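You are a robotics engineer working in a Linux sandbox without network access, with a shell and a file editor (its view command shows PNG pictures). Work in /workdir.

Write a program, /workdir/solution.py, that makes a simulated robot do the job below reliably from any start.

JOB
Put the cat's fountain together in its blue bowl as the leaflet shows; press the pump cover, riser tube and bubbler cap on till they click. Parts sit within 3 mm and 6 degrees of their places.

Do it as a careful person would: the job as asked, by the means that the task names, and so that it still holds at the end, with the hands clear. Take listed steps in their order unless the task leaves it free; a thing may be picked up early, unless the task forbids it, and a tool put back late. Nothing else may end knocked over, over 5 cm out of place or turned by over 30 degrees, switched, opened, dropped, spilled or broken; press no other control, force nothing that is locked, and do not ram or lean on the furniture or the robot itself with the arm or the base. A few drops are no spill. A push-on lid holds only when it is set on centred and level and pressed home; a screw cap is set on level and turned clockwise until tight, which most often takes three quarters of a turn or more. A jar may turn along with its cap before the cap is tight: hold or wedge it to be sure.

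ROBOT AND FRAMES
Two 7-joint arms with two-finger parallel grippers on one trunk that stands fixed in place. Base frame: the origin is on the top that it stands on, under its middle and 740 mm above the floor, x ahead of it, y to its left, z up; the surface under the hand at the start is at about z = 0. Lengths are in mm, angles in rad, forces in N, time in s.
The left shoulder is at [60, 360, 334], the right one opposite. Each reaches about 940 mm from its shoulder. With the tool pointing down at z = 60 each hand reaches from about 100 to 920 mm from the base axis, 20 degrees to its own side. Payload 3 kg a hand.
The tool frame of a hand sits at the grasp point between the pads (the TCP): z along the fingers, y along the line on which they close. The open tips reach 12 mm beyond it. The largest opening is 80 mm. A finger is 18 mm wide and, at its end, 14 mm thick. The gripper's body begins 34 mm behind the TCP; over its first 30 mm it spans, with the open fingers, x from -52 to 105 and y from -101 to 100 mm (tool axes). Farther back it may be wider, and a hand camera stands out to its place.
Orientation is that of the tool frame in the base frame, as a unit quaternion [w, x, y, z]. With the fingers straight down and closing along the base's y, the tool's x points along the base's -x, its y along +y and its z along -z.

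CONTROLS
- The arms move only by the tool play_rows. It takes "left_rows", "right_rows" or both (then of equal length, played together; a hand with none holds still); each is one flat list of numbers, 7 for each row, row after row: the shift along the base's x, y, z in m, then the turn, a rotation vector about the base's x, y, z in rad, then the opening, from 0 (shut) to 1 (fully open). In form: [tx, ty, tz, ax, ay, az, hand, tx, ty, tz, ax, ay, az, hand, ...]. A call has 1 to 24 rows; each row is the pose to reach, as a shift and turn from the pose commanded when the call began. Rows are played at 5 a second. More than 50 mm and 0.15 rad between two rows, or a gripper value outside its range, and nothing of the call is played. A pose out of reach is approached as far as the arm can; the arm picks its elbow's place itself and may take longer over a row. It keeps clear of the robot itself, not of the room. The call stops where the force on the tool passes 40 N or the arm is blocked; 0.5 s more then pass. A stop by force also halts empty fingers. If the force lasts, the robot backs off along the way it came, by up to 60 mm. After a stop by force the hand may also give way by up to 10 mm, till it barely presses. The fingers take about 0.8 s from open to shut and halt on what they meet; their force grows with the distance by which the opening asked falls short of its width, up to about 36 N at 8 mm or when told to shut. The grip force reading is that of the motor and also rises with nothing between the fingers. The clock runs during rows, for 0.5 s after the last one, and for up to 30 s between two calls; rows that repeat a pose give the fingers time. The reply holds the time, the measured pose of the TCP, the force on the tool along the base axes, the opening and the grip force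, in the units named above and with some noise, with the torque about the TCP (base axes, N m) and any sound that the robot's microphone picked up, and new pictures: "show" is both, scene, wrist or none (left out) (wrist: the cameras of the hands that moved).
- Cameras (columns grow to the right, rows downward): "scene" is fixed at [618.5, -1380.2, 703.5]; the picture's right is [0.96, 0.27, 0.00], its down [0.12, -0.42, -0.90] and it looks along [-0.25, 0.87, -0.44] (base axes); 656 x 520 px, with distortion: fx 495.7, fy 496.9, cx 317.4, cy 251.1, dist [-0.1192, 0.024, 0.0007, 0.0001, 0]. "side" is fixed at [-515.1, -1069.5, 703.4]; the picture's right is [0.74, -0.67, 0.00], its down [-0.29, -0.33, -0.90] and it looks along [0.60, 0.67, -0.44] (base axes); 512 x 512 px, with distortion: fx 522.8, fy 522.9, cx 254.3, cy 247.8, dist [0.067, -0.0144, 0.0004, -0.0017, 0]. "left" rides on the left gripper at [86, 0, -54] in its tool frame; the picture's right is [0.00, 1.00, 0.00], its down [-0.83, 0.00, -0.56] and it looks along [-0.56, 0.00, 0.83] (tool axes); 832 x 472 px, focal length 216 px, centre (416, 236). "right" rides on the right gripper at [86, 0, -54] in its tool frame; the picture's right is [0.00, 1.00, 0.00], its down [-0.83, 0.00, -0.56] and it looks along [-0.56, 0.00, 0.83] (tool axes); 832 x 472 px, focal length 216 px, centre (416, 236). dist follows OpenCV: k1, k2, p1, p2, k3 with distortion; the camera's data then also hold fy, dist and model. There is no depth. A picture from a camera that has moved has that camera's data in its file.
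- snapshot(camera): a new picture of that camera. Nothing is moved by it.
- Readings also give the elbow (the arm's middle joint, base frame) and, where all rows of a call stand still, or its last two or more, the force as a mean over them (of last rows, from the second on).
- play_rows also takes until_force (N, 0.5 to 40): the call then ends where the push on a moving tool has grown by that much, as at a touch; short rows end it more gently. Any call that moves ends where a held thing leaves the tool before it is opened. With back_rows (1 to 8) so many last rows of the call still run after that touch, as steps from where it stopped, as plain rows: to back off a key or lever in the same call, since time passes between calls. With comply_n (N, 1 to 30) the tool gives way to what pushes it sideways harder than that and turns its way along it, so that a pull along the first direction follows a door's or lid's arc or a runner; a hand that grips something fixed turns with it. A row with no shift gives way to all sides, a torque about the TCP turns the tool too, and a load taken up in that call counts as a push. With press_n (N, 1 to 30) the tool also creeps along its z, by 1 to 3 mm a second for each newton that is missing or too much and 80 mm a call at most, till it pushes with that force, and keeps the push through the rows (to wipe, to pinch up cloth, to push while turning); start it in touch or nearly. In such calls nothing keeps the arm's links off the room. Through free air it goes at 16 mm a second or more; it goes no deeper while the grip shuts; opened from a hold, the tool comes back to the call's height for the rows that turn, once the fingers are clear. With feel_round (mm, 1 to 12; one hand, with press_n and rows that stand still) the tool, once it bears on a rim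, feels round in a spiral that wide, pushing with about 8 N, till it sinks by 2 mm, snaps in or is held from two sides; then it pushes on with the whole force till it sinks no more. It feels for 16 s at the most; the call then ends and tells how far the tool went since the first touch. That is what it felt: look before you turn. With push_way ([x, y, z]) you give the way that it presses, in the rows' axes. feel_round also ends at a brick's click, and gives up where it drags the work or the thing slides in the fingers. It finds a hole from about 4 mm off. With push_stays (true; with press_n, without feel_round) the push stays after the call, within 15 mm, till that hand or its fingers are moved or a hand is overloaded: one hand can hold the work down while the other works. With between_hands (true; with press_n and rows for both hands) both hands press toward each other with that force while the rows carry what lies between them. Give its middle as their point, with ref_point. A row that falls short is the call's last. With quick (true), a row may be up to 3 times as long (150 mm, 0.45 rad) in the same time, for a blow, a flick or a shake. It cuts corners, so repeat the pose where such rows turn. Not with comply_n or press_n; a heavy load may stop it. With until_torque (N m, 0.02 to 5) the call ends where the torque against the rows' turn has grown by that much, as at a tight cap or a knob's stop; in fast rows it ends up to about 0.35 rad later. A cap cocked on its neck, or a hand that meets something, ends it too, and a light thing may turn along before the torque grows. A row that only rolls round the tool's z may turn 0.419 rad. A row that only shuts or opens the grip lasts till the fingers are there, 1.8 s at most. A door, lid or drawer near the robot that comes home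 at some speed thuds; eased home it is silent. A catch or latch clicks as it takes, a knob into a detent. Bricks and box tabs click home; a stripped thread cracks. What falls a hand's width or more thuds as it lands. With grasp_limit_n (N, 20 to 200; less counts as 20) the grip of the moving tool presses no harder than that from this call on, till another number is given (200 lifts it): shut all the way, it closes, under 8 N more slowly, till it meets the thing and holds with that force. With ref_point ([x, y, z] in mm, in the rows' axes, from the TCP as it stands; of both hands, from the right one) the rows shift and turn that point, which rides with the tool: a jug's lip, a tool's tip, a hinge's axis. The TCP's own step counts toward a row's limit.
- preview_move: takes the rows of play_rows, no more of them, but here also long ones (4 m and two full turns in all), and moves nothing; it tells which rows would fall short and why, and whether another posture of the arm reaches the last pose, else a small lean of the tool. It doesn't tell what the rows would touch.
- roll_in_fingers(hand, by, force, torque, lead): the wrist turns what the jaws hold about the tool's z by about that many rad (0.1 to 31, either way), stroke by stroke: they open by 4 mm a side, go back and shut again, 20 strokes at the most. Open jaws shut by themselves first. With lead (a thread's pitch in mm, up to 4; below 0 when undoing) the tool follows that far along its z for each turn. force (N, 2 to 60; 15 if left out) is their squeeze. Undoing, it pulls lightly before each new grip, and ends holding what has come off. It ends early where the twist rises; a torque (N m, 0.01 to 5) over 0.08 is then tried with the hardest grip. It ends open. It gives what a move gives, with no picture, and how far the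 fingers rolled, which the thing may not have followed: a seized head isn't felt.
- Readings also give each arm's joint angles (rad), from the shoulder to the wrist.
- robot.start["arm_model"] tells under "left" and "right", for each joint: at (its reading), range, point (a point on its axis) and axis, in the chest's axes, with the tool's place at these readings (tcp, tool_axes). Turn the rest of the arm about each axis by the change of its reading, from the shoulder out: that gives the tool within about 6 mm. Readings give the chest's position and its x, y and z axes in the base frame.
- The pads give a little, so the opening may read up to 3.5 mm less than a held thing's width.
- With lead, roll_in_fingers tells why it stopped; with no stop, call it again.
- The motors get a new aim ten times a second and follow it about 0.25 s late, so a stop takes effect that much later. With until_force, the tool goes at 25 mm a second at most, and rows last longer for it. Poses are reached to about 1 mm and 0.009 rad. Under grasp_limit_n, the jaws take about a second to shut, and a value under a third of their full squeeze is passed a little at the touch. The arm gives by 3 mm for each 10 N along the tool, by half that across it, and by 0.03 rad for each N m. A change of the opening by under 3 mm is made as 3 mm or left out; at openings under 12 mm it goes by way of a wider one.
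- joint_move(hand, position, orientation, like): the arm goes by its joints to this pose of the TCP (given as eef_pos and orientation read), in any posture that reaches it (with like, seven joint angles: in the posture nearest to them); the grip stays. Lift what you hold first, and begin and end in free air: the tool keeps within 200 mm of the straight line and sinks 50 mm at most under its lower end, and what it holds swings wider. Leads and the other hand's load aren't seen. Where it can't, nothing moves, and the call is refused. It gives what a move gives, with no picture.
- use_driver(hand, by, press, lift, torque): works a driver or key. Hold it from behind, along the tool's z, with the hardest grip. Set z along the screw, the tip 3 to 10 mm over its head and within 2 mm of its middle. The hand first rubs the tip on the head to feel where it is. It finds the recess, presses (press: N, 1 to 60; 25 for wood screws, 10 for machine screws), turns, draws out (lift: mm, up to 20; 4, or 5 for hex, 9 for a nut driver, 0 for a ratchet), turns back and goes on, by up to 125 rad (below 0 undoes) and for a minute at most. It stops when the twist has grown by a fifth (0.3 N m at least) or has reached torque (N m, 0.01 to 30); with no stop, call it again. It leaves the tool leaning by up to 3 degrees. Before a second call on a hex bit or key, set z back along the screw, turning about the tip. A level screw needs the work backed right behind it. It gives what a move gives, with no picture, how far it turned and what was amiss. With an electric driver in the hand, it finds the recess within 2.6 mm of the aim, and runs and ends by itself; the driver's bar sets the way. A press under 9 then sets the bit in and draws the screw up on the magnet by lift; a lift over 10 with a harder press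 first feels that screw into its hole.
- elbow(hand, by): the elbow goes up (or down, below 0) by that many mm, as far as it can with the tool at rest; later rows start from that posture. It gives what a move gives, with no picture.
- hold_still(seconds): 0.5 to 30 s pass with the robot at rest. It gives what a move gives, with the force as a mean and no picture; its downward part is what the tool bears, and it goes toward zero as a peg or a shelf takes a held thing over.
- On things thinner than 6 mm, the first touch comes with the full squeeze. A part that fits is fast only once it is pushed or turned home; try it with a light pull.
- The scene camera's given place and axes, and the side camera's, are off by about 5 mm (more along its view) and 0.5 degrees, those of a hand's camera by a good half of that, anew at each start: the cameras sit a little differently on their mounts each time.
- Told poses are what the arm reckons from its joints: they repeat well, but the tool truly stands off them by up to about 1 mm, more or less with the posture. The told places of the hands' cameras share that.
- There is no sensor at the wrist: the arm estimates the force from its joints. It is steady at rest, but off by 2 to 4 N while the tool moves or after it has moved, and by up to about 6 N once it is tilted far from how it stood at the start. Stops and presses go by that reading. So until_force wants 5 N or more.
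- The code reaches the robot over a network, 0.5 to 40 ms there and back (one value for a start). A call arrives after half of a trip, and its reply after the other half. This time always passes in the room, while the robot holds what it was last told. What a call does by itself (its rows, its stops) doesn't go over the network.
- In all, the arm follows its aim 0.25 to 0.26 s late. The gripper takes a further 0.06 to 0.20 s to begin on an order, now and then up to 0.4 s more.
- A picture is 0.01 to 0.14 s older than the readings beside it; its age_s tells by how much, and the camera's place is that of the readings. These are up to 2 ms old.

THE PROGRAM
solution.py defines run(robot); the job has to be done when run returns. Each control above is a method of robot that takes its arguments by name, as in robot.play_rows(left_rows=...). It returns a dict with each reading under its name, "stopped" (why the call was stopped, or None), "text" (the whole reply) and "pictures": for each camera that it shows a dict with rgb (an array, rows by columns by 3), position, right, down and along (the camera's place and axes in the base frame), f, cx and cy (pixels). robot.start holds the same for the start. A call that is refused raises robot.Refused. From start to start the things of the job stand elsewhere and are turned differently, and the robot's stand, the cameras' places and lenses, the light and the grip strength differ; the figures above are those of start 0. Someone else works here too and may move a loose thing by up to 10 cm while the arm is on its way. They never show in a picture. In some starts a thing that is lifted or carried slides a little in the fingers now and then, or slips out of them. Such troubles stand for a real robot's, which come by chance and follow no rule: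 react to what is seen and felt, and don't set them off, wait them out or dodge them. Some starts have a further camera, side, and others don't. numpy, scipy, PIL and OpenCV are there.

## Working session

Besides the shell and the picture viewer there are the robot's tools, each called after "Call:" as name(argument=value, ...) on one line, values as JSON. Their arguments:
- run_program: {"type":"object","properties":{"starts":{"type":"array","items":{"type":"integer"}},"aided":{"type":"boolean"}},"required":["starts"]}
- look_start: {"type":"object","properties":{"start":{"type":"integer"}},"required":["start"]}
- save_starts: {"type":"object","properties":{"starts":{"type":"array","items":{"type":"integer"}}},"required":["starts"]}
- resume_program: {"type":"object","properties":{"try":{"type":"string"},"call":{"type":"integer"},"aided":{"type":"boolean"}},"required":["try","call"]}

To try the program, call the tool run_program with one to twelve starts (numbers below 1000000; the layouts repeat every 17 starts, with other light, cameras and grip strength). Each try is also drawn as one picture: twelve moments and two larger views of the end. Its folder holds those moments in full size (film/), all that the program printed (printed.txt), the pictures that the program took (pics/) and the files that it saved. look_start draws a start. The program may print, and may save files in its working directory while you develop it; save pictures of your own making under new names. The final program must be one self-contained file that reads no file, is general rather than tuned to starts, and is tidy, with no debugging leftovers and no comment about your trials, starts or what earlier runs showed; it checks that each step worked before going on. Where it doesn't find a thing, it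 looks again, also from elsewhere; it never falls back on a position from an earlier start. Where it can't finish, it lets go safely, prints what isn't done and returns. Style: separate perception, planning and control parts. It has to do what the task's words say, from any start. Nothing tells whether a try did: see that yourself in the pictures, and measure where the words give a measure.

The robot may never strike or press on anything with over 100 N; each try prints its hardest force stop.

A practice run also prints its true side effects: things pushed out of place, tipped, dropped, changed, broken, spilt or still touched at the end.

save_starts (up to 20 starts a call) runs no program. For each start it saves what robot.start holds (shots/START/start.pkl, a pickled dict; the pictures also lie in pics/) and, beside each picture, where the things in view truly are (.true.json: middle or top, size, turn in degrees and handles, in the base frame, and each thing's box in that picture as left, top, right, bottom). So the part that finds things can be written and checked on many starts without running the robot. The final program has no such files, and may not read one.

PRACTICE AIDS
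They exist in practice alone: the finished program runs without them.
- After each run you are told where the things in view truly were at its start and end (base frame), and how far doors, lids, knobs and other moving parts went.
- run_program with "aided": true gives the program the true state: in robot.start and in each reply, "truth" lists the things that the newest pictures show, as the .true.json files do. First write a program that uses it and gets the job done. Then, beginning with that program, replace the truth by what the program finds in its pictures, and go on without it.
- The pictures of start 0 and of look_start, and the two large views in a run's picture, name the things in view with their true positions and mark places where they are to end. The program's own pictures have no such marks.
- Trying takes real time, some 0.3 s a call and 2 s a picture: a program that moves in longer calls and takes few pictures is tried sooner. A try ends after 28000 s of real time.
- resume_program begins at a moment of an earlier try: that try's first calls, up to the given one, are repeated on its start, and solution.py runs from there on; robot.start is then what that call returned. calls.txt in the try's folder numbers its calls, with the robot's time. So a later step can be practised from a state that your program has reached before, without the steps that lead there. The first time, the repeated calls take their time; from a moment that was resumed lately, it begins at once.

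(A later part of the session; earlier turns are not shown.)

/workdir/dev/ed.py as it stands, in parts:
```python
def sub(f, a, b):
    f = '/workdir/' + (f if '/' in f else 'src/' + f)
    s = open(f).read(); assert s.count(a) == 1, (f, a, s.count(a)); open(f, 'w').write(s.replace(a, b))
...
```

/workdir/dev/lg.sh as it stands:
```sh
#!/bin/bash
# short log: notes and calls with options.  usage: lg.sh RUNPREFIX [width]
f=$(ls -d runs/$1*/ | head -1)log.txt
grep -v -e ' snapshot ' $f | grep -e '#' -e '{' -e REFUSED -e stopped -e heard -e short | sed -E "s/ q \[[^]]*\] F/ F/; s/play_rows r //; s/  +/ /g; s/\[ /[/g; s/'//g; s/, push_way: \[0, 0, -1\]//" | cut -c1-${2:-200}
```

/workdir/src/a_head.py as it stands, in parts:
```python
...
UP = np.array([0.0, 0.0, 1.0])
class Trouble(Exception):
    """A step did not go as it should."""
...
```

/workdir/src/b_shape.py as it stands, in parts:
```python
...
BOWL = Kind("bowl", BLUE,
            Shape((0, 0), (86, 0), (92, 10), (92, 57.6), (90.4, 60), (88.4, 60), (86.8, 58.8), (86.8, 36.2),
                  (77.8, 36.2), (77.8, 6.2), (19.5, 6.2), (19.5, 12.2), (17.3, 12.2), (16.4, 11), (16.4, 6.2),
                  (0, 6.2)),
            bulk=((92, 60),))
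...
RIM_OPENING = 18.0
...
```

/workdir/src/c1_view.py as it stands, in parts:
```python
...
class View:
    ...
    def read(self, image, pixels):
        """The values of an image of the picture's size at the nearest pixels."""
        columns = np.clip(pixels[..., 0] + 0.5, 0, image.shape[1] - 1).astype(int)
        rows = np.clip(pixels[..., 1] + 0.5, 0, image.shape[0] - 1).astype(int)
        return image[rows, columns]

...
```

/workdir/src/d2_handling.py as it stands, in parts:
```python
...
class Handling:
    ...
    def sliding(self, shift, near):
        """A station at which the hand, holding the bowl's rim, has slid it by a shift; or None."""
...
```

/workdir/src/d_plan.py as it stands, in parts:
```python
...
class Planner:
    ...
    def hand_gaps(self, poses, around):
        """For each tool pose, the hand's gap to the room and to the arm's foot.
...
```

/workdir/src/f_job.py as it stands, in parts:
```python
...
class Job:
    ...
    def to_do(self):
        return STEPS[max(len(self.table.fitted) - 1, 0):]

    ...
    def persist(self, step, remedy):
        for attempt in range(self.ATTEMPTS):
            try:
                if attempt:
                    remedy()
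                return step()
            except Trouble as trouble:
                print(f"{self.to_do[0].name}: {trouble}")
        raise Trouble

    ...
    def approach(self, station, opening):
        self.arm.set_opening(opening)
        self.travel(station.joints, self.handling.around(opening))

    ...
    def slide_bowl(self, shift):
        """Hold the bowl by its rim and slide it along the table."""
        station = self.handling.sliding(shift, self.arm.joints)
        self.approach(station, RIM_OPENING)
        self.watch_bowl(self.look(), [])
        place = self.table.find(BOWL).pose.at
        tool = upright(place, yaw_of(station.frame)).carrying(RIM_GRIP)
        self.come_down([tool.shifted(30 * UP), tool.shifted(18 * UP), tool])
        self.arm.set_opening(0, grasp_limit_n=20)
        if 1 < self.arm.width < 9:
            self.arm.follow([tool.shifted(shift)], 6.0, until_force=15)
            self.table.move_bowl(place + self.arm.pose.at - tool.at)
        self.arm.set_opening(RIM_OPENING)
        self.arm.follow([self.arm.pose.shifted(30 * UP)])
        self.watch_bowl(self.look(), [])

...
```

```bash
cd /workdir; cat src/d2_handling.py src/e_control.py
```

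```text
def rings_of(thing):
    """Upright rings and cylinders that cover a thing."""
    kind, (x, y, z) = thing.kind, thing.pose.at
    if kind is BOWL:
        return [(x, y, 86.8, 92, -100, 60), (x, y, 77.8, 92, -100, 36), solid(x, y, 80, 6), solid(x, y, 19.5, 12)]
    if thing.tilt < 0.2:
        return [solid(x, y, radius, z + top) for radius, top in kind.bulk]
    radius, length = kind.shape.radius, kind.shape.height
    stations = thing.pose.to_outer(np.linspace(0, length, int(length / radius) + 2)[:, None] * UP)
    return [solid(x, y, radius, z + radius * np.sin(thing.tilt)) for x, y, z in stations]


@dataclass
class Table:
    """What stands where: the bowl with what is fitted in it, and the loose things."""
    leaflet_x: float = 500.0
    fitted: list = field(default_factory=list)
    loose: list = field(default_factory=list)
    unexplained: np.ndarray = field(default_factory=lambda: np.zeros((0, 3)))

    def things(self, without=None):
        return [thing for thing in self.fitted + self.loose if thing is not without]

    def find(self, kind):
        return next((thing for thing in self.things() if thing.kind is kind), None)

    def is_bare(self, place, radius):
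        return np.count_nonzero(apart(self.unexplained, place) < radius) < 4 + radius / 6

    def in_bowl(self, place):
        return apart(place, self.find(BOWL).middle) < BOWL.shape.radius

    def update(self, thing, seen):
        for things in (self.fitted, self.loose):
            things[:] = [seen if other is thing else other for other in things]

    def move_bowl(self, place):
        """Note a new place of the bowl; what is fitted in it goes along."""
        shift = (place - self.find(BOWL).pose.at) * (1, 1, 0)
        self.fitted = [thing.shifted(shift) for thing in self.fitted]

    def seat_of(self, part):
        """Where a part belongs; the holder's wells go to the left and right, as in the leaflet."""
        guide, bowl = self.find(part.guide).pose, self.find(BOWL).pose
        places = [bowl.at + side * guide.axes @ WELL_AT.at for side in (1, -1)] if part is CARTRIDGE else [guide.at]
        place = next(place for place in places
                     if not any(other.kind is part and apart(place, other.middle) < 20 for other in self.fitted))
        return upright((*place[:2], part.seat), np.pi / 2)


@dataclass
class Station:
    """Where a part is taken or set down.

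    way lists shifts from the frame, along which the hand comes in; joints is its posture at the first of them.
    """
    frame: Pose
    way: list
    joints: np.ndarray


@dataclass
class Transfer:
    """One grip on a part, from one station to another."""
    grip: Pose
    take: Station
    put: Station


class Handling:
    """Chooses viewpoints, grips and stations."""
    TURNS = np.radians(np.arange(0, 360, 15))
    HIGHEST_THING = RISER.shape.height

    def __init__(self, planner, table, other_arm):
        self.planner, self.table, self.other_arm = planner, table, other_arm

    def around(self, opening, without=None, held=None):
        """The surroundings of the open hand, or of the hand with a thing that is given in the tool frame."""
        hand = hand_points(opening)
        if held:
            skin = np.vstack([circle(radius, z, 16) for radius, top in held.kind.bulk for z in (0, top)])
            hand = np.vstack([hand, held.pose.to_outer(skin)])
        rings = [ring for thing in self.table.things(without) for ring in rings_of(thing)]
        return Surroundings(rings, self.table.leaflet_x, self.other_arm, hand)

    def aloft(self):
        """The surroundings of an open hand that keeps above whatever may stand on the table."""
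        around = self.around(FULL_OPENING)
        return replace(around, rings=around.rings + [solid(0, 0, 2000, self.HIGHEST_THING)], travel_gap=12.0)

    def posture(self, poses, near):
        """The best posture for any of these poses above the table, or None."""
        best = self.planner.best_path([[pose] for pose in poses], self.aloft(), near)

    def shows(self, tool, target, thing):
        """Whether nothing but a thing itself stands between the camera and a point of it."""
        rings = self.around(FULL_OPENING, thing).rings + self.planner.foot[1:]
        ray = np.linspace(tool.to_outer(CAMERA_AT), target, 40)
        return gap_to_rings(ray[np.linalg.norm(ray - target, axis=1) > 24], rings).min() > 6

    @staticmethod
    def aimed_at(target, distance, headings, leans):
        """Poses of the tool in which the camera looks at a point from a distance."""
        turns = [tool_axes(heading, np.radians(lean)) for heading in headings for lean in leans]
        return [Pose(target - axes @ (CAMERA_AT + distance * CAMERA_ALONG), axes) for axes in turns]

    def viewpoint(self, thing, near):
        """A posture in which the camera has a close view of a thing, a free one if possible; or None."""
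        poses = self.aimed_at(thing.middle, 190, self.TURNS, (-44, -34, -24, -14))
        return self.posture([pose for pose in poses if self.shows(pose, thing.middle, thing)] or poses, near)

    def _station(self, choices, grip, around, near, least_gap=1.5):
        """The best among several (frame, way) choices, or None."""
        paths = []
        for frame, way in choices:
            corners = [frame.shifted(step).carrying(grip) for step in (*way, 0 * UP)]
            paths.append(corners[:1] + [pose for a, b in zip(corners, corners[1:]) for pose in a.line_to(b, 7)])
        best = self.planner.best_path(paths, around, near, least_gap)
        return best and Station(*choices[best[0]], best[1])

    def _above(self, part, place):
        """The rise that takes the fingers off a part at a place, and the part off what it is sunk in or threaded on."""
        tops = [other.pose.at[2] + other.kind.shape.height for other in self.table.fitted
                if apart(other.middle, place) < (BOWL.shape.radius if other.kind is BOWL else 20)]
        return max(max(tops, default=0) + 9 - place[2], part.rise) * UP

    def _take(self, thing, pose, turns, grip, near):
        """The hand arrives where the camera sees the part."""
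        part, above = thing.kind, self._above(thing.kind, pose.at)
        frames = [pose.carrying(upright((0, 0, 0), turn)) for turn in turns]
        choices = [(frame, [above, 12 * UP]) for frame in frames if self.table.in_bowl(pose.at)
                   or self.shows(frame.shifted(above).carrying(grip), pose.to_outer(part.tips * UP), thing)]
        return self._station(choices, grip, self.around(part.opening, thing), near)

    def _put(self, thing, seat, turns, grip, near):
        """A wide part arrives to one side of its seat, so that the camera can see past it."""
        part, above = thing.kind, self._above(thing.kind, seat.at)
        frames = [seat.carrying(upright((0, 0, 0), turn)) for turn in turns]
        if part.shape.radius > 60:
            choices = [(frame, [above + side * frame.axes[:, 1], above]) for frame in frames for side in (110, -110)]
        else:
            choices = [(frame, [above]) for frame in frames]
        return self._station(choices, grip, self.around(part.width + 8, thing), near)

    def is_clear(self, thing, frame, grip):
        """Whether the open hand has room to grip a thing in this frame."""
        poses = [frame.shifted(z * UP).carrying(grip) for z in (0, thing.kind.rise)]
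        room, foot = self.planner.hand_gaps(poses, self.around(thing.kind.opening, thing))
        return room.min() > 1 and foot.min() > 0.5

    def fitting(self, thing, near):
        """A transfer of an upright part to its seat, or None."""
        part, seat = thing.kind, self.table.seat_of(thing.kind)
        inward = self.table.find(BOWL).pose.at - seat.at
        for grip in map(part.grip, part.leans):
            turns = list(np.arctan2(inward[1], inward[0]) - yaw_of(seat) + np.radians([0, 10, -10, 20, -20])
                         if part is CARTRIDGE else self.TURNS)
            while put := self._put(thing, seat, turns, grip, near):
                turn = yaw_of(put.frame) - yaw_of(seat)
                if take := self._take(thing, thing.pose, [turn, turn + np.pi] if part is HOLDER else self.TURNS,
                                      grip, put.joints):
                    return Transfer(grip, take, put)
                turns = [other for other in turns if part is HOLDER and np.cos(other - turn) < 0.999]
        return None

    def _handy_spots(self, thing, near):
        """Free spots on the table, the nearest first, from which a part can be taken with its own grip."""
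        part = thing.kind
        rings = self.around(FULL_OPENING, thing).rings + self.planner.foot[1:]
        for reach in (25, 45, 70, 100, 130, 160, 200, 240, 280):
            for spot in thing.middle * (1, 1, 0) + circle(reach, 0, 16):
                if (gap_to_rings(spot[None] + 3 * UP, rings) > part.shape.radius + 15
                        and self.table.is_bare(spot, part.shape.radius + 15)
                        and all(self._take(thing, upright(spot + shift), self.TURNS, part.grip(part.leans[0]), near)
                                for shift in (0, *circle(8, 0, 4)))):
                    yield spot

    def _stand(self, thing, grip, near):
        """A station at which a part that is held with this grip can be stood on the table, or None."""
        around = self.around(thing.kind.opening, thing)
        stations = (self._station([(upright(spot, turn), [50 * UP]) for turn in self.TURNS], grip, around, near)
                    for spot in islice(self._handy_spots(thing, near), 20))
        return next(filter(None, stations), None)

    def _slight_take(self, thing, near):
        """A grip and a station for lifting a part out of a tight place, or None.

        The way out draws back as it rises, which unfolds the arm.
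        """
        part, around = thing.kind, self.around(thing.kind.opening, thing)
        inward = thing.pose.to_inner(self.planner.foot_centre)
        frames = [thing.pose.carrying(upright((0, 0, 0), np.arctan2(inward[1], inward[0]) + turn)) for turn in self.TURNS]
        for grip in (part.slight_grip(lean, reach) for reach in (14, 10, 6.5) for lean in (-45, -55, -35, -62, 20)):
            backs = [-unit(frame.carrying(grip).axes[:, 2] * (1, 1, 0)) for frame in frames]
            choices = [(frame, [65 * UP + 20 * back, 25 * UP + 4 * back]) for frame, back in zip(frames, backs)]
            if station := self._station(choices, grip, around, near, least_gap=3.0):
                return grip, station
        return None

    def staging(self, thing, near):
        """A transfer to a handy spot for a part that cannot be taken as it must be held, or None."""
        if not (found := self._slight_take(thing, near)):
            return None
        grip, take = found
        put = self._stand(thing, grip, take.joints)
        return put and Transfer(grip, take, put)

    def sliding(self, shift, near):
        """A station at which the hand, holding the bowl's rim, has slid it by a shift; or None."""
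        bowl = self.table.find(BOWL)
        rings = [ring for thing in self.table.loose for ring in rings_of(thing)] + self.planner.foot[1:]
        track = np.linspace(bowl.pose.at, bowl.pose.at + shift, 8) + 2 * UP
        gaps = np.minimum(gap_to_rings(track, rings), self.table.leaflet_x - track[:, 0]) - BOWL.shape.radius
        if gaps.min() < min(gaps[0] - 1, 6) or not self.table.is_bare(track[-1], BOWL.shape.radius):
            return None
        choices = [(upright(track[-1] * (1, 1, 0), turn), [30 * UP - shift, -shift]) for turn in self.TURNS]
        return self._station(choices, RIM_GRIP, self.around(RIM_OPENING, bowl), near, least_gap=3.0)

    def making_room(self, thing, near):
        """The least shift of the bowl after which a part beside it can be lifted out, or None."""
        bowl = self.table.find(BOWL).pose.at
        for distance in (45, 70, 95):
            shifts = sorted(circle(distance, 0, 24), key=lambda shift: -apart(bowl + shift, thing.middle))[:10]
            free = (shift for shift in shifts if self.sliding(shift, near))
            for shift in islice(free, 2):
                table = replace(self.table)
                table.move_bowl(bowl + shift)
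                if Handling(self.planner, table, self.other_arm)._slight_take(thing, near):
                    return shift
        return None


# ======================================================================================
# Control
# ======================================================================================

class Blocked(Exception):
    """The robot will not go to a posture."""

    def __init__(self, joints):
        super().__init__()
        self.joints = joints


def clicked(reply):
    return bool(re.search(r"heard:.*(snap|click)", reply["text"]))


class Arm:
    """Moves one arm and keeps its latest readings."""
    MOST_ROWS = 24

    def __init__(self, robot, side, readings):
        self.robot, self.side, self.readings = robot, side, readings
        self.kinematics = Kinematics(robot.start["arm_model"][side], robot.start["chest position"])
        self.opening = self.width

    def _reading(self, name):
        return np.array(self.readings[f"{self.side}_{name}"], float)

    @property
    def joints(self):
        return self._reading("joint angles")

    @property
    def width(self):
        return float(self._reading("grip_width"))

    @property
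    def balls(self):
        return arm_balls(self.kinematics, self.joints)

    @property
    def pose(self):
        turn = Rotation.from_quat(np.roll(self._reading("orientation"), -1))
        return Pose(self._reading("eef_pos"), turn.as_matrix())

    def _rows(self, poses):
        here, grip = self.pose, float(np.clip(self.opening / FULL_OPENING, 0, 1))
        rows = [np.r_[shift / 1000, turn, grip] for shift, turn in map(here.step_to, poses)]
        return {f"{self.side}_rows": np.concatenate(rows).tolist()}

    def _note(self, reply):
        self.readings.update(reply)
        return reply

    def play(self, poses, **options):
        """Lead the tool through poses, one row each."""
        return self._note(self.robot.play_rows(**self._rows(poses), **options))

    def follow(self, corners, spacing=15.0, **options):
        """Lead the tool straight from one pose to the next, until something stops it."""
        poses = [pose for a, b in zip([self.pose, *corners], corners) for pose in a.line_to(b, spacing)]
        for first in range(0, len(poses), self.MOST_ROWS):
            reply = self.play(poses[first:first + self.MOST_ROWS], **options)
            if reply["stopped"]:
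                break
        return reply

    def press_till_click(self):
        """Push down ever harder; whether a click was heard."""
        return any(clicked(self.play([self.pose] * 8, press_n=force, push_way=[0, 0, -1])) for force in (17, 23, 30))

    def move_joints(self, joints):
        """Go straight in joint space, in pieces short enough to keep the way known and to be accepted."""
        start = self.joints
        goals = list(np.linspace(joints, start, int(np.abs(joints - start)[:6].max() / 1.0) + 1, endpoint=False))
        while goals:
            pose = self.kinematics.tool(goals[-1])
            turn = np.roll(Rotation.from_matrix(pose.axes).as_quat(), 1)
            try:
                reply = self._note(self.robot.joint_move(
                    hand=self.side, position=pose.at.tolist(), orientation=turn.tolist(), like=goals[-1].tolist()))
            except self.robot.Refused as refusal:
                if np.abs(goals[-1] - start).max() < 0.15:
                    raise Blocked(goals[-1]) from refusal
                goals.append((goals[-1] + start) / 2)
                continue
            start = goals.pop()
            if reply["stopped"]:
                raise Trouble(f"the {self.side} arm was stopped on its way: {reply['stopped']}")

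    def set_opening(self, opening, **options):
        self.opening = opening
        return self.play([self.pose], **options)

    def snapshot(self):
        return self.robot.snapshot(camera=self.side)["pictures"][self.side]
```

```bash
cd /workdir; cat src/d_plan.py; ls src; python3 - <<'E'
import glob; print(sorted(glob.glob('src/*.py')))
E
```

```text
# ======================================================================================
# Planning
# ======================================================================================

class Kinematics:
    """Closed-form kinematics of one arm; its posture is left free by sampling the last joint."""
    UPPER_ARM = np.array([82.5, 0.0, 316.0])
    FOREARM = np.array([-82.5, 0.0, 384.0])
    WRIST_TO_TCP = np.array([-88.0, 0.0, 207.0])

    def __init__(self, model, chest):
        self.shoulder = np.add(model["point"][0], chest)
        self.low, self.high = np.array(model["range"]).T
        self.signs = np.ones(7)
        self.signs[::2] = np.sign(model["axis"][0][2])

    def links(self, joints):
        """Axes and origin of the seven links, for an array of postures."""
        angles = np.asarray(joints, float) * self.signs
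        axes = [turn_about(2, angles[..., 0])]
        for k in range(1, 7):
            axes.append(axes[-1] @ turn_about(1 if k % 2 else 2, angles[..., k]))
        elbow = self.shoulder + axes[2] @ self.UPPER_ARM
        wrist = elbow + axes[3] @ self.FOREARM
        shoulder = np.broadcast_to(self.shoulder, elbow.shape)
        tcp = wrist + axes[5] @ self.WRIST_TO_TCP
        return list(zip(axes, [shoulder, shoulder, elbow, elbow, wrist, wrist, tcp]))

    def tool(self, joints):
        axes, at = self.links(joints)[-1]
        return Pose(at, axes)

    def room_in_joints(self, joints):
        return np.minimum(joints - self.low, self.high - joints).min(axis=-1)

    def postures(self, pose, samples=160):
        """Postures within the joint ranges that bring the tool to a pose."""
        q7 = np.linspace(self.low[6], self.high[6], samples) * self.signs[6]
        wrist_axes = pose.axes @ turn_about(2, -q7)
        to_shoulder = self.shoulder - pose.at + wrist_axes @ self.WRIST_TO_TCP
        seen = np.einsum("nji,nj->ni", wrist_axes, to_shoulder)
        upper, fore = np.linalg.norm(self.UPPER_ARM), np.linalg.norm(self.FOREARM)
        kink = np.arctan2(*self.UPPER_ARM[::2]) - np.arctan2(*self.FOREARM[::2])
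        found = []
        with np.errstate(invalid="ignore"):
            q4 = kink + np.arccos(((seen ** 2).sum(1) - upper ** 2 - fore ** 2) / (2 * upper * fore))
            wanted = -(turn_about(1, -q4) @ self.UPPER_ARM + self.FOREARM)
            spread = np.arccos(wanted[:, 2] / np.hypot(seen[:, 0], seen[:, 2]))
            for wrist_side in (1, -1):
                q6 = np.arctan2(-seen[:, 0], seen[:, 2]) + wrist_side * spread
                q6 = (q6 + np.pi / 2) % (2 * np.pi) - np.pi / 2
                bent = np.einsum("nij,nj->ni", turn_about(1, q6), seen)
                q5 = np.angle(np.exp(1j * (np.arctan2(wanted[:, 1], wanted[:, 0])
                                           - np.arctan2(bent[:, 1], bent[:, 0]))))
                arm = wrist_axes @ turn_about(1, -q6) @ turn_about(2, -q5) @ turn_about(1, -q4)
                for side in (1, -1):
                    q1 = np.arctan2(side * arm[:, 1, 2], side * arm[:, 0, 2])
                    q2 = side * np.arccos(arm[:, 2, 2])
                    q3 = np.arctan2(side * arm[:, 2, 1], -side * arm[:, 2, 0])
                    found.append(np.c_[q1, q2, q3, q4, q5, q6, q7] * self.signs)
        found = np.vstack(found)
        return found[self.room_in_joints(found) > 0]


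PALM_EDGES = np.vstack([np.linspace((x, -102, -36), (x, 102, -36), 48) for x in (-19, 19)])
HAND_POINTS = np.vstack([
    box_edges((-19, -102, -115), (19, 102, -36), 14),
    PALM_EDGES,
    *(np.linspace((x, 0, -36), (x, 0, -115), 18) for x in (-19, 19)),
    box_edges((-53, -16, -85), (-28, 16, -46), 7),
    box_edges((-13, -13, -13), (13, 13, 13), 7) @ turn_about(1, 0.593) + (93, 0, -66),
    np.linspace((30, 0, -90), (78, 0, -66), 12),
])
FINGER_POINTS = np.vstack([box_edges(low, high, 8) for low, high in FINGER_BOXES])

# Balls that cover the arm: link, centre in the link's frame, radius.
ARM_BALLS = np.array([
    (0, 0, 0, -160, 62), (0, 0, -10, -110, 62), (0, 0, -45, -60, 60), (0, 0, -72, 0, 64),
    (1, 0, 72, 0, 64), (1, 0, 45, 60, 60), (1, 0, 10, 110, 60), (1, 0, 0, 170, 60),
    (2, -82, 0, -100, 56), (2, -55, 30, -50, 56), (2, 0, 55, 0, 58),
    (3, 0, -55, 0, 58), (3, -55, -30, 55, 56), (3, -82, 0, 100, 56),
    (4, 0, 0, -230, 57), (4, 0, 30, -190, 46), (4, 0, 75, -130, 36), (4, 0, 85, -70, 38),
    (4, 0, 80, 0, 54), (4, 0, 35, 0, 54),
    (5, 0, -5, 0, 54), (5, -45, 0, 0, 54), (5, -88, 0, -30, 52), (5, -88, 0, 20, 50),
    (6, 0, 0, -140, 50), (6, 0, -70, -132, 28)], float)


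def hand_points(opening):
    """Points on the gripper, in the tool frame."""
    finger = FINGER_POINTS + (0, opening / 2, 0)
    return np.vstack([HAND_POINTS, finger, finger * (1, -1, 1)])


def arm_balls(kinematics, joints):
    """The centres of the balls, for an array of postures."""
    return np.concatenate([ARM_BALLS[ARM_BALLS[:, 0] == link, 1:4] @ axes.swapaxes(-1, -2) + at[..., None, :]
                           for link, (axes, at) in enumerate(kinematics.links(joints))], axis=-2)


def gap_between(centres, radii, other_centres, other_radii):
    """For each posture, the smallest gap between two sets of balls."""
    spans = np.linalg.norm(centres[:, :, None] - other_centres[..., None, :, :], axis=-1)
    return (spans - other_radii - np.reshape(radii, (-1, 1))).min(axis=(1, 2))


def solid(x, y, radius, top, bottom=-100.0):
    """An upright cylinder, as a row of the obstacle table."""
    return x, y, -1000.0, radius, bottom, top


def gap_to_rings(points, rings):
    """Distance from each point to the nearest upright ring (x, y, inner, outer, bottom, top)."""
    xs, ys, zs = np.ascontiguousarray(np.moveaxis(points, -1, 0), np.float32)
    nearest = np.full(xs.shape, np.inf, np.float32)
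    for x, y, inner, outer, bottom, top in np.asarray(rings, np.float32):
        out = np.sqrt((xs - x) ** 2 + (ys - y) ** 2)
        across, upward = np.maximum(inner - out, out - outer), np.maximum(bottom - zs, zs - top)
        outside = np.sqrt(np.maximum(across, 0) ** 2 + np.maximum(upward, 0) ** 2)
        nearest = np.minimum(nearest, outside + np.minimum(np.maximum(across, upward), 0))
    return nearest


@dataclass
class Surroundings:
    """What an arm must keep clear of, and the shape that it has meanwhile."""
    rings: list
    leaflet_x: float
    other_arm: np.ndarray
    hand: np.ndarray
    travel_gap: float = 25.0


class Planner:
    """Postures and collision-free ways for one arm."""
    FINGER_MARGIN = 1.9
    LEAFLET_HEIGHT = 270.0
    LEAFLET_NORMAL = np.array([-0.87, 0.0, 0.49])
    MAST = [solid(0, 0, 60, 130), solid(-40, 0, 50, 400), solid(-100, 0, 50, 950)]

    def __init__(self, kinematics):
        self.kinematics = kinematics
        x, y, _ = kinematics.shoulder
        self.foot_centre = np.array([x + 5.5, y + 6.2, 0])
        self.foot = [solid(*self.foot_centre[:2], 96.5, 161, 32), solid(x, y, 80, 40), solid(x - 60, y, 100, 100)]
        self.random = np.random.default_rng(0)
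        self.refused = []

    def _gap_to_room(self, points, around):
        leaflet = np.maximum((points - (around.leaflet_x, 0, 0)) @ self.LEAFLET_NORMAL,
                             points[..., 2] - self.LEAFLET_HEIGHT)
        things = gap_to_rings(points, around.rings + self.MAST)
        return np.minimum(np.minimum(things, leaflet), points[..., 2])

    def hand_gaps(self, poses, around):
        """For each tool pose, the hand's gap to the room and to the arm's foot.

        The palm is too long to sink into any ring, so for it they count as filled.
        """
        points, palms = (np.stack([pose.to_outer(part) for pose in poses]) for part in (around.hand, PALM_EDGES))
        filled = [solid(x, y, outer, top) for x, y, _, outer, _, top in around.rings]
        room = np.minimum(self._gap_to_room(points, around).min(1), gap_to_rings(palms, filled).min(1))
        return room, (gap_to_rings(points, self.foot) - self.FINGER_MARGIN * (around.hand[:, 2] > -30)).min(1)

    @staticmethod
    def _shoulder_gaps(balls):
        """For each posture, the gap that the wrist leaves to the shoulder, beyond what the robot insists on."""
        link, radii = ARM_BALLS[:, 0], ARM_BALLS[:, 4] + np.where(ARM_BALLS[:, 0] == 4, 20, 10)
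        return gap_between(balls[:, link >= 4], radii[link >= 4], balls[:, link <= 1], ARM_BALLS[link <= 1, 4])

    def arm_gaps(self, joints, around):
        """For each posture, the gap of the links to all else, and of the hand to the upper arm."""
        balls, radii = arm_balls(self.kinematics, joints), ARM_BALLS[:, 4]
        outer, root = ARM_BALLS[:, 0] >= 2, ARM_BALLS[:, 0] <= 1
        axes, at = self.kinematics.links(joints)[-1]
        hand = around.hand[::4] @ axes.transpose(0, 2, 1) + at[:, None]
        return np.min([
            (self._gap_to_room(balls[:, outer], around) - radii[outer]).min(1),
            (gap_to_rings(balls[:, outer], self.foot) - radii[outer]).min(1),
            self._shoulder_gaps(balls),
            gap_between(hand, 10, balls[:, root], radii[root]),
            gap_between(balls[:, outer], radii[outer], around.other_arm, 110.0),
            *(200 * (np.abs(joints - refused)[:, 1:6].max(1) - 0.15) for refused in self.refused),
        ], axis=0)

    def gaps(self, joints, around):
        """For each posture, the smallest gap of all."""
        axes, at = self.kinematics.links(joints)[-1]
        points = around.hand @ axes.transpose(0, 2, 1) + at[:, None]
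        return np.min([self._gap_to_room(points, around).min(1),
                       gap_to_rings(points, self.foot).min(1),
                       self.arm_gaps(joints, around)], axis=0)

    def posture_for(self, poses, around, near):
        """The best posture at the first pose from which the arm can follow the others.

        Returns its merit and its joints, or None.
        """
        chain = [self.kinematics.postures(poses[0])]
        steady = np.ones(len(chain[0]), bool)
        for pose in poses[1:]:
            options = self.kinematics.postures(pose)
            if not len(options) or not len(chain[0]):
                return None
            change = np.linalg.norm(chain[-1][:, None] - options, axis=-1)
            steady &= change.min(1) < 0.8
            chain.append(options[change.argmin(1)])
        chain = np.stack(chain, 1)[steady]
        room = self.kinematics.room_in_joints(chain).min(1)
        merit = (100 * np.minimum(room, 0.25) - 10 * np.abs(chain[:, 0, 1])
                 - np.linalg.norm((chain[:, 0] - near) * (4, 4, 4, 4, 5, 4, 1), axis=1))
        free = self._shoulder_gaps(arm_balls(self.kinematics, chain.reshape(-1, 7))).reshape(chain.shape[:2]) > 0
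        best = [k for k in np.argsort(-merit) if room[k] > 0.02 and free[k].all()][:60:2]
        if not best:
            return None
        gaps = self.arm_gaps(chain[best].reshape(-1, 7), around).reshape(len(best), -1).min(1)
        merit = np.where(gaps > 0, merit[best] + 0.7 * np.minimum(gaps, 30), -np.inf)
        k = merit.argmax()
        return (merit[k], chain[best[k], 0]) if gaps[k] > 0 else None

    def best_path(self, paths, around, near, least_gap=1.5):
        """Among several paths of the tool, the best that is clear: (its index, the first posture)."""
        found = []
        last_room, last_foot = self.hand_gaps([path[-1] for path in paths], around) if paths else (UP, UP)
        for index, path in enumerate(paths):
            if last_room[index] < least_gap or last_foot[index] < 0.5:
                continue
            room, foot = (gaps.min() for gaps in self.hand_gaps(path, around))
            choice = room >= least_gap and foot >= 0.5 and self.posture_for(path[:-1:4] + path[-1:], around, near)
            if choice:
                found.append((choice[0] + 1.5 * min(room, 15) + min(foot, 10), index, choice[1]))
        return max(found)[1:] if found else None

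    def route(self, start, goal, around, level=False):
        """Postures to pass on a clear way between two postures, or None.

        With level, the tool keeps its lean and stays low, so that what it holds remains upright.
        """
        nodes = np.array([start, goal])
        ends = [self.kinematics.tool(joints) for joints in nodes]
        end_gaps = self.gaps(nodes, around)
        ceiling = max(pose.at[2] for pose in ends) + 80

        def clear(way):
            axes, at = self.kinematics.links(way)[-1]
            if level and (at[:, 2].max() > ceiling or (axes[:, 2] @ ends[0].axes[2]).min() < 0.9):
                return False
            leeway = 40 * np.abs(way[:, None] - nodes[:2]).max(-1) + end_gaps - 2
            return (self.gaps(way, around) >= np.minimum(leeway.min(1), around.travel_gap)).all()

        verdicts = {}
        for _ in range(5):
            way = self._shortest_way(nodes, clear, verdicts)
            if way:
                return way
            more = [self._level_posture(start, goal, *ends) if level else self._any_posture(start, goal)
                    for _ in range(40)]
            nodes = np.vstack([nodes, *(joints for joints in more if joints is not None and clear(joints[None]))])
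        return None

    def _any_posture(self, start, goal):
        joints = start + self.random.random() * (goal - start)
        joints += self.random.normal(size=7) * self.random.uniform(0.1, 0.7)
        return np.clip(joints, self.kinematics.low + 0.08, self.kinematics.high - 0.08)

    def _level_posture(self, start, goal, first, last):
        share = np.clip(self.random.uniform(-0.2, 1.2), 0, 1)
        between = start + share * (goal - start)
        at = first.at + share * (last.at - first.at)
        at[:2] += self.random.normal(size=2) * self.random.uniform(0, 70)
        at[2] = self.random.uniform(at[2], max(first.at[2], last.at[2]) + 45)
        turn = heading_of(self.kinematics.tool(between).axes) - heading_of(first.axes) + 0.3 * self.random.normal()
        options = self.kinematics.postures(Pose(at, turn_about(2, turn) @ first.axes), 60)
        options = options[self.kinematics.room_in_joints(options) > 0.04]
        return options[np.linalg.norm(options - between, axis=1).argmin()] if len(options) else None

    def _shortest_way(self, nodes, clear, verdicts):
        """The shortest clear way from the first node to the second; steps are checked only as needed."""
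        tools = self.kinematics.links(nodes)[-1][1]
        lengths = (0.3 + np.linalg.norm((nodes[:, None] - nodes) * (1, 1, 1, 1, 1, 1, 0.3), axis=-1) ** 1.3
                   + np.linalg.norm(tools[:, None] - tools, axis=-1) / 200)
        for _ in range(200):
            for step in (step for step, good in verdicts.items() if not good):
                lengths[step] = lengths[step[::-1]] = np.inf
            before, way = dijkstra(lengths, indices=1, return_predecessors=True)[1], [0]
            if before[0] < 0:
                return None
            while way[-1] != 1:
                way.append(before[way[-1]])
            for step in zip(way, way[1:]):
                if step not in verdicts:
                    a, b = nodes[list(step)]
                    verdicts[step] = all(clear(np.linspace(a, b, count))
                                         for count in (5, int(np.abs(a - b).max() / 0.03) + 2))
                if not verdicts[step]:
                    break
            else:
                return list(nodes[way[1:]])
        return None
a_head.py
b_shape.py
c1_view.py
c2_fit.py
c3_survey.py
d2_handling.py
d_plan.py
e_control.py
f_job.py
['src/a_head.py', 'src/b_shape.py', 'src/c1_view.py', 'src/c2_fit.py', 'src/c3_survey.py', 'src/d2_handling.py', 'src/d_plan.py', 'src/e_control.py', 'src/f_job.py']
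```

```bash
cd /workdir; git init -q 2>/dev/null; mv src/d_plan.py src/d1_plan.py; grep -ln d_plan dev/*.py; cat dev/ed.py; cat dev/rec.py; cat dev/core.py
python3 - <<'E'
exec(open('dev/ed.py').read())
sub('src/f_job.py','''                print(f"{self.to_do[0].name}: {trouble}")''','''                print(f"{(self.to_do or [BOWL])[0].name}: {trouble}")''')
sub('src/f_job.py','''        station = self.handling.sliding(shift, self.arm.joints)
        self.approach(station, RIM_OPENING)''','''        if not (station := self.handling.sliding(shift, self.arm.joints)):
            raise Trouble("there is no way to slide the bowl")
        self.approach(station, RIM_OPENING)''')
sub('src/d1_plan.py','''        found = []
        last_room, last_foot = self.hand_gaps([path[-1] for path in paths], around) if paths else (UP, UP)
''','''        if not paths:
            return None
        found = []
        last_room, last_foot = self.hand_gaps([path[-1] for path in paths], around)
''')
E
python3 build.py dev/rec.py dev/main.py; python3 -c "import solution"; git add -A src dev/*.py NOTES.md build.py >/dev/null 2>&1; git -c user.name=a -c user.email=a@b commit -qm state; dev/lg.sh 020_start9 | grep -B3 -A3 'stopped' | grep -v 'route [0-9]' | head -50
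```

```text
dev/fitall.py
def sub(f, a, b):
    f = '/workdir/' + (f if '/' in f else 'src/' + f)
    s = open(f).read(); assert s.count(a) == 1, (f, a, s.count(a)); open(f, 'w').write(s.replace(a, b))
def between(f, a, z, b):
    f = '/workdir/' + (f if '/' in f else 'src/' + f)
    s = open(f).read(); assert s.count(a) == 1, (f, a, s.count(a)); i = s.index(a); j = s.index(z, i + 1) if z else len(s)
    open(f, 'w').write(s[:i] + b + s[j:])


# ---- development only: recorder ----
import pickle, time
np.set_printoptions(precision=2, suppress=True, linewidth=170)
class Recorder:
    def __init__(s, robot):
        s._r = robot; s.start = robot.start; s.Refused = robot.Refused; s.n = 0; s.state = {}; s.truth = {}; s.tag = ''; s.log = []; s.extra = {}
        s._upd(robot.start)
    def _upd(s, r):
        s.state.update({k: v for k, v in r.items() if k.startswith(('left_', 'right_', 'time'))})
        for t in r.get('truth', []):
            if 'size' in t:
                n = t['name']
                if n == 'charcoal cartridge':
                    ks = [m for m in ('c1', 'c2') if m in s.truth]
                    d = [np.linalg.norm(np.subtract(s.truth[m]['centre'], t['centre'])) for m in ks]
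                    n = 'c%d' % (len(ks) + 1) if len(ks) < 2 and min(d + [99]) > 20 else ks[int(np.argmin(d))]
                s.truth[n] = t
    def __getattr__(s, name):
        f = getattr(s._r, name)
        def call(**kw):
            s.n += 1
            try: r = f(**kw)
            except s.Refused as e:
                s.log.append((s.n, name, 'REFUSED %s' % e, np.round(kw.get('like', 0), 2))); s._flush(); raise
            s._upd(r)
            if name == 'snapshot':
                pic = r['pictures'][kw['camera']]
                nm = 's%03d_%s' % (s.n, s.tag or kw['camera'])
                cv2.imwrite(nm + '.png', pic['rgb'][:, :, ::-1])
                pickle.dump({**s.state, 'truth': r.get('truth'), 'cam': {k: v for k, v in pic.items() if k != 'rgb'}, 'hand': kw['camera'], **s.extra}, open(nm + '.pkl', 'wb'))
                s.log.append((s.n, name, nm))
            else:
                h = kw.get('hand') or ('left' if 'left_rows' in kw else 'right')
                extra = [l for l in r['text'].split('\n') if not l.startswith(('left_', 'right_', 'chest', 'time', 'truth', 'right joints allow', 'head pan', 'stopped in', 'stops so', 'left joints allow'))]
                opts = {k: v for k, v in kw.items() if k not in ('left_rows', 'right_rows', 'hand', 'position', 'orientation', 'like')}
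                st = s.state
                s.log.append((s.n, name, h[0], 't', st['time'], st[h + '_eef_pos'], 'q', np.round(st[h + '_joint angles'], 2).tolist(), 'F', st[h + '_force'], 'w', st[h + '_grip_width'], st[h + '_gripper_force'], opts or '', (r['stopped'] or '')[:90], extra or ''))
            s._flush()
            return r
        return call
    def _flush(s):
        with open('log.txt', 'a') as f:
            for l in s.log: print(*l, file=f)
        s.log = []

    def note(s, *a):
        s.log.append(('   #',) + a); s._flush()
def m6(p): return np.r_[p.at, 100 * Rotation.from_matrix(p.axes).as_rotvec()]
def tiltof(p): return np.degrees(p.axes[:2, 2])
import glob,pickle,time,sys
sys.path.insert(0,"/workdir")
for _f in sorted(glob.glob('/workdir/src/*.py')): exec(compile(open(_f).read(),_f,'exec'))
np.set_printoptions(precision=2,suppress=True,linewidth=170)
def mountp(m): return Pose(np.array(m[:3],float),Rotation.from_rotvec(np.array(m[3:6])/100).as_matrix())
def m6(p): return np.r_[p.at,100*Rotation.from_matrix(p.axes).as_rotvec()]
def view(f,mount=None):
    f=f[:-4];d=pickle.load(open(f+'.pkl','rb'));c=d['cam'];c['rgb']=cv2.imread(f+'.png')[:,:,::-1].copy();h=d.get('hand','right')
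    v=View(c,Pose(np.array(d[h+'_eef_pos']),Rotation.from_quat(np.roll(d[h+'_orientation'],-1)).as_matrix()),d[h+'_grip_width'],mount or d.get('mount') and mountp(d['mount']) or Pose(np.zeros(3)));v.d=d;v.name=f;return v
def zoom(v,target,span,draws=(),n=380,gam=1):
    a=np.asarray(target,float)-v.camera.at;D=np.linalg.norm(a);a/=D
    r=unit(np.cross(a,[0,0,1.]));cam=Pose(v.camera.at,np.c_[r,np.cross(a,r),a]);f=n*D/span
    x,y=np.meshgrid(np.arange(n)-n/2+.5,np.arange(n)-n/2+.5)
    im=sample(v.rgb,v.project(cam.to_outer(np.stack([x,y,0*x+f],-1))));im=(255*(np.clip(im,0,255)/255.)**gam).astype(np.uint8)
    for k,t in enumerate(draws):
        P=cam.to_inner(t.pose.to_outer(v.edges_of(t.kind.shape,t.pose,[d for d in draws if d is not t],spacing=span/50*v.focal/D)[0]))
        for u in P[:,:2]/P[:,2:]*f+n/2-.5: cv2.circle(im,tuple(np.int32(np.round(u))),1,[(255,0,0),(0,255,0),(255,255,0),(0,255,255),(255,0,255)][k%5],-1)
    return im
def put(ims,k,out='/workdir/pics/a.png'):
    ims=[np.uint8(np.clip(i,0,255)) for i in ims]
    while len(ims)%k: ims.append(np.zeros_like(ims[0]))
    cv2.imwrite(out,np.vstack([np.hstack(ims[i:i+k]) for i in range(0,len(ims),k)])[:,:,::-1])
def tilt(p): return np.degrees(np.arccos(np.clip(p.axes[2,2],-1,1)))
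KN={p.name:p for p in [BOWL,STAND]+STEPS}
 # watch_held impel in grip [-3.68 -1.63 3.89] [0.17 0.15] s0.38 0.71
53 t 82.9 [156.6, -490.8, 41.4] F [3.9, 0.8, 2.1] w 17.6 31.8 {until_force: 10} 
54 t 84.5 [156.6, -491.2, 35.2] F [5.0, 0.5, 2.7] w 17.6 32.3 {until_force: 6} stopped in row 5 (right hand): the force on the tool changed by as much as was asked; the 
 # fitting ===== impel [156. -487.2 0. ] tilt0.0 s1.00 lean 0 h 98 -165 roll 0 put [310. -350. 12.] q [-0.94 0.14 0.25 2.93 2.69 -0.08 1.18] [-0.79 0.21 0.97 2.67 2.67 -0.39 0.35]
 # confirm impel [155. -486.6 -0. ] tilt0.0 s0.79 T[156.0, -487.0] z0.0 t0
--
124 t 183.0 [306.5, -350.2, 42.0] F [1.7, 2.1, 1.2] w 52.5 5.4 {until_force: 10} 
 # watch_held sleev in grip [-4.67 -0.64 3.16] [-0.64 -0.04] s0.69 0.70
 # aim [309.4 -349.8 5.8] | bowl [309.4 -349.8 -0.2] tilt0.0 s0.68; bowl [309.4 -349.8 -0.2] tilt0.0 s0.68
127 t 185.9 [304.6, -350.2, 31.5] F [1.1, 2.1, 1.3] w 53.0 12.4 {until_force: 15} stopped in row 7 (right hand): the force on the tool changed by as much as was asked; the 
 # watch_held sleev in grip [-4.67 -0.64 3.16] [-0.64 -0.04] s0.27 0.34
 # aim [309.4 -350. 5.8] | bowl [309.4 -350. -0.2] tilt0.0 s0.68; bowl [309.4 -350. -0.2] tilt0.0 s0.68
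131 t 190.1 [303.7, -349.5, 26.1] F [3.5, 1.0, 4.2] w 53.2 11.8 {until_force: 15} 
132 t 190.8 [303.3, -350.6, 25.8] F [1.5, 1.6, 3.1] w 63.2 0.0 stopped in row 1 (right hand): the force on the tool passed its limit at 54 N (the reading 
 # check_seated sleev [308.7 -349.5 5.6] tilt0.2 s0.80; sleev [308.7 -349.5 5.6] tilt0.2 s0.80 T[310.0, -350.0] z6.0 t0
 # fitting ===== tube [380.3 -728.9 -0. ] tilt0.0 s0.82 lean 0 h -105 165 roll 0 put [310. -350. 43.] q [-0.74 0.28 -0.11 2.43 0.07 0.43 0.92] [-1.36 0.17 1.52 2.67 2.78 -0.49 0.74]bash: git: command not found
```

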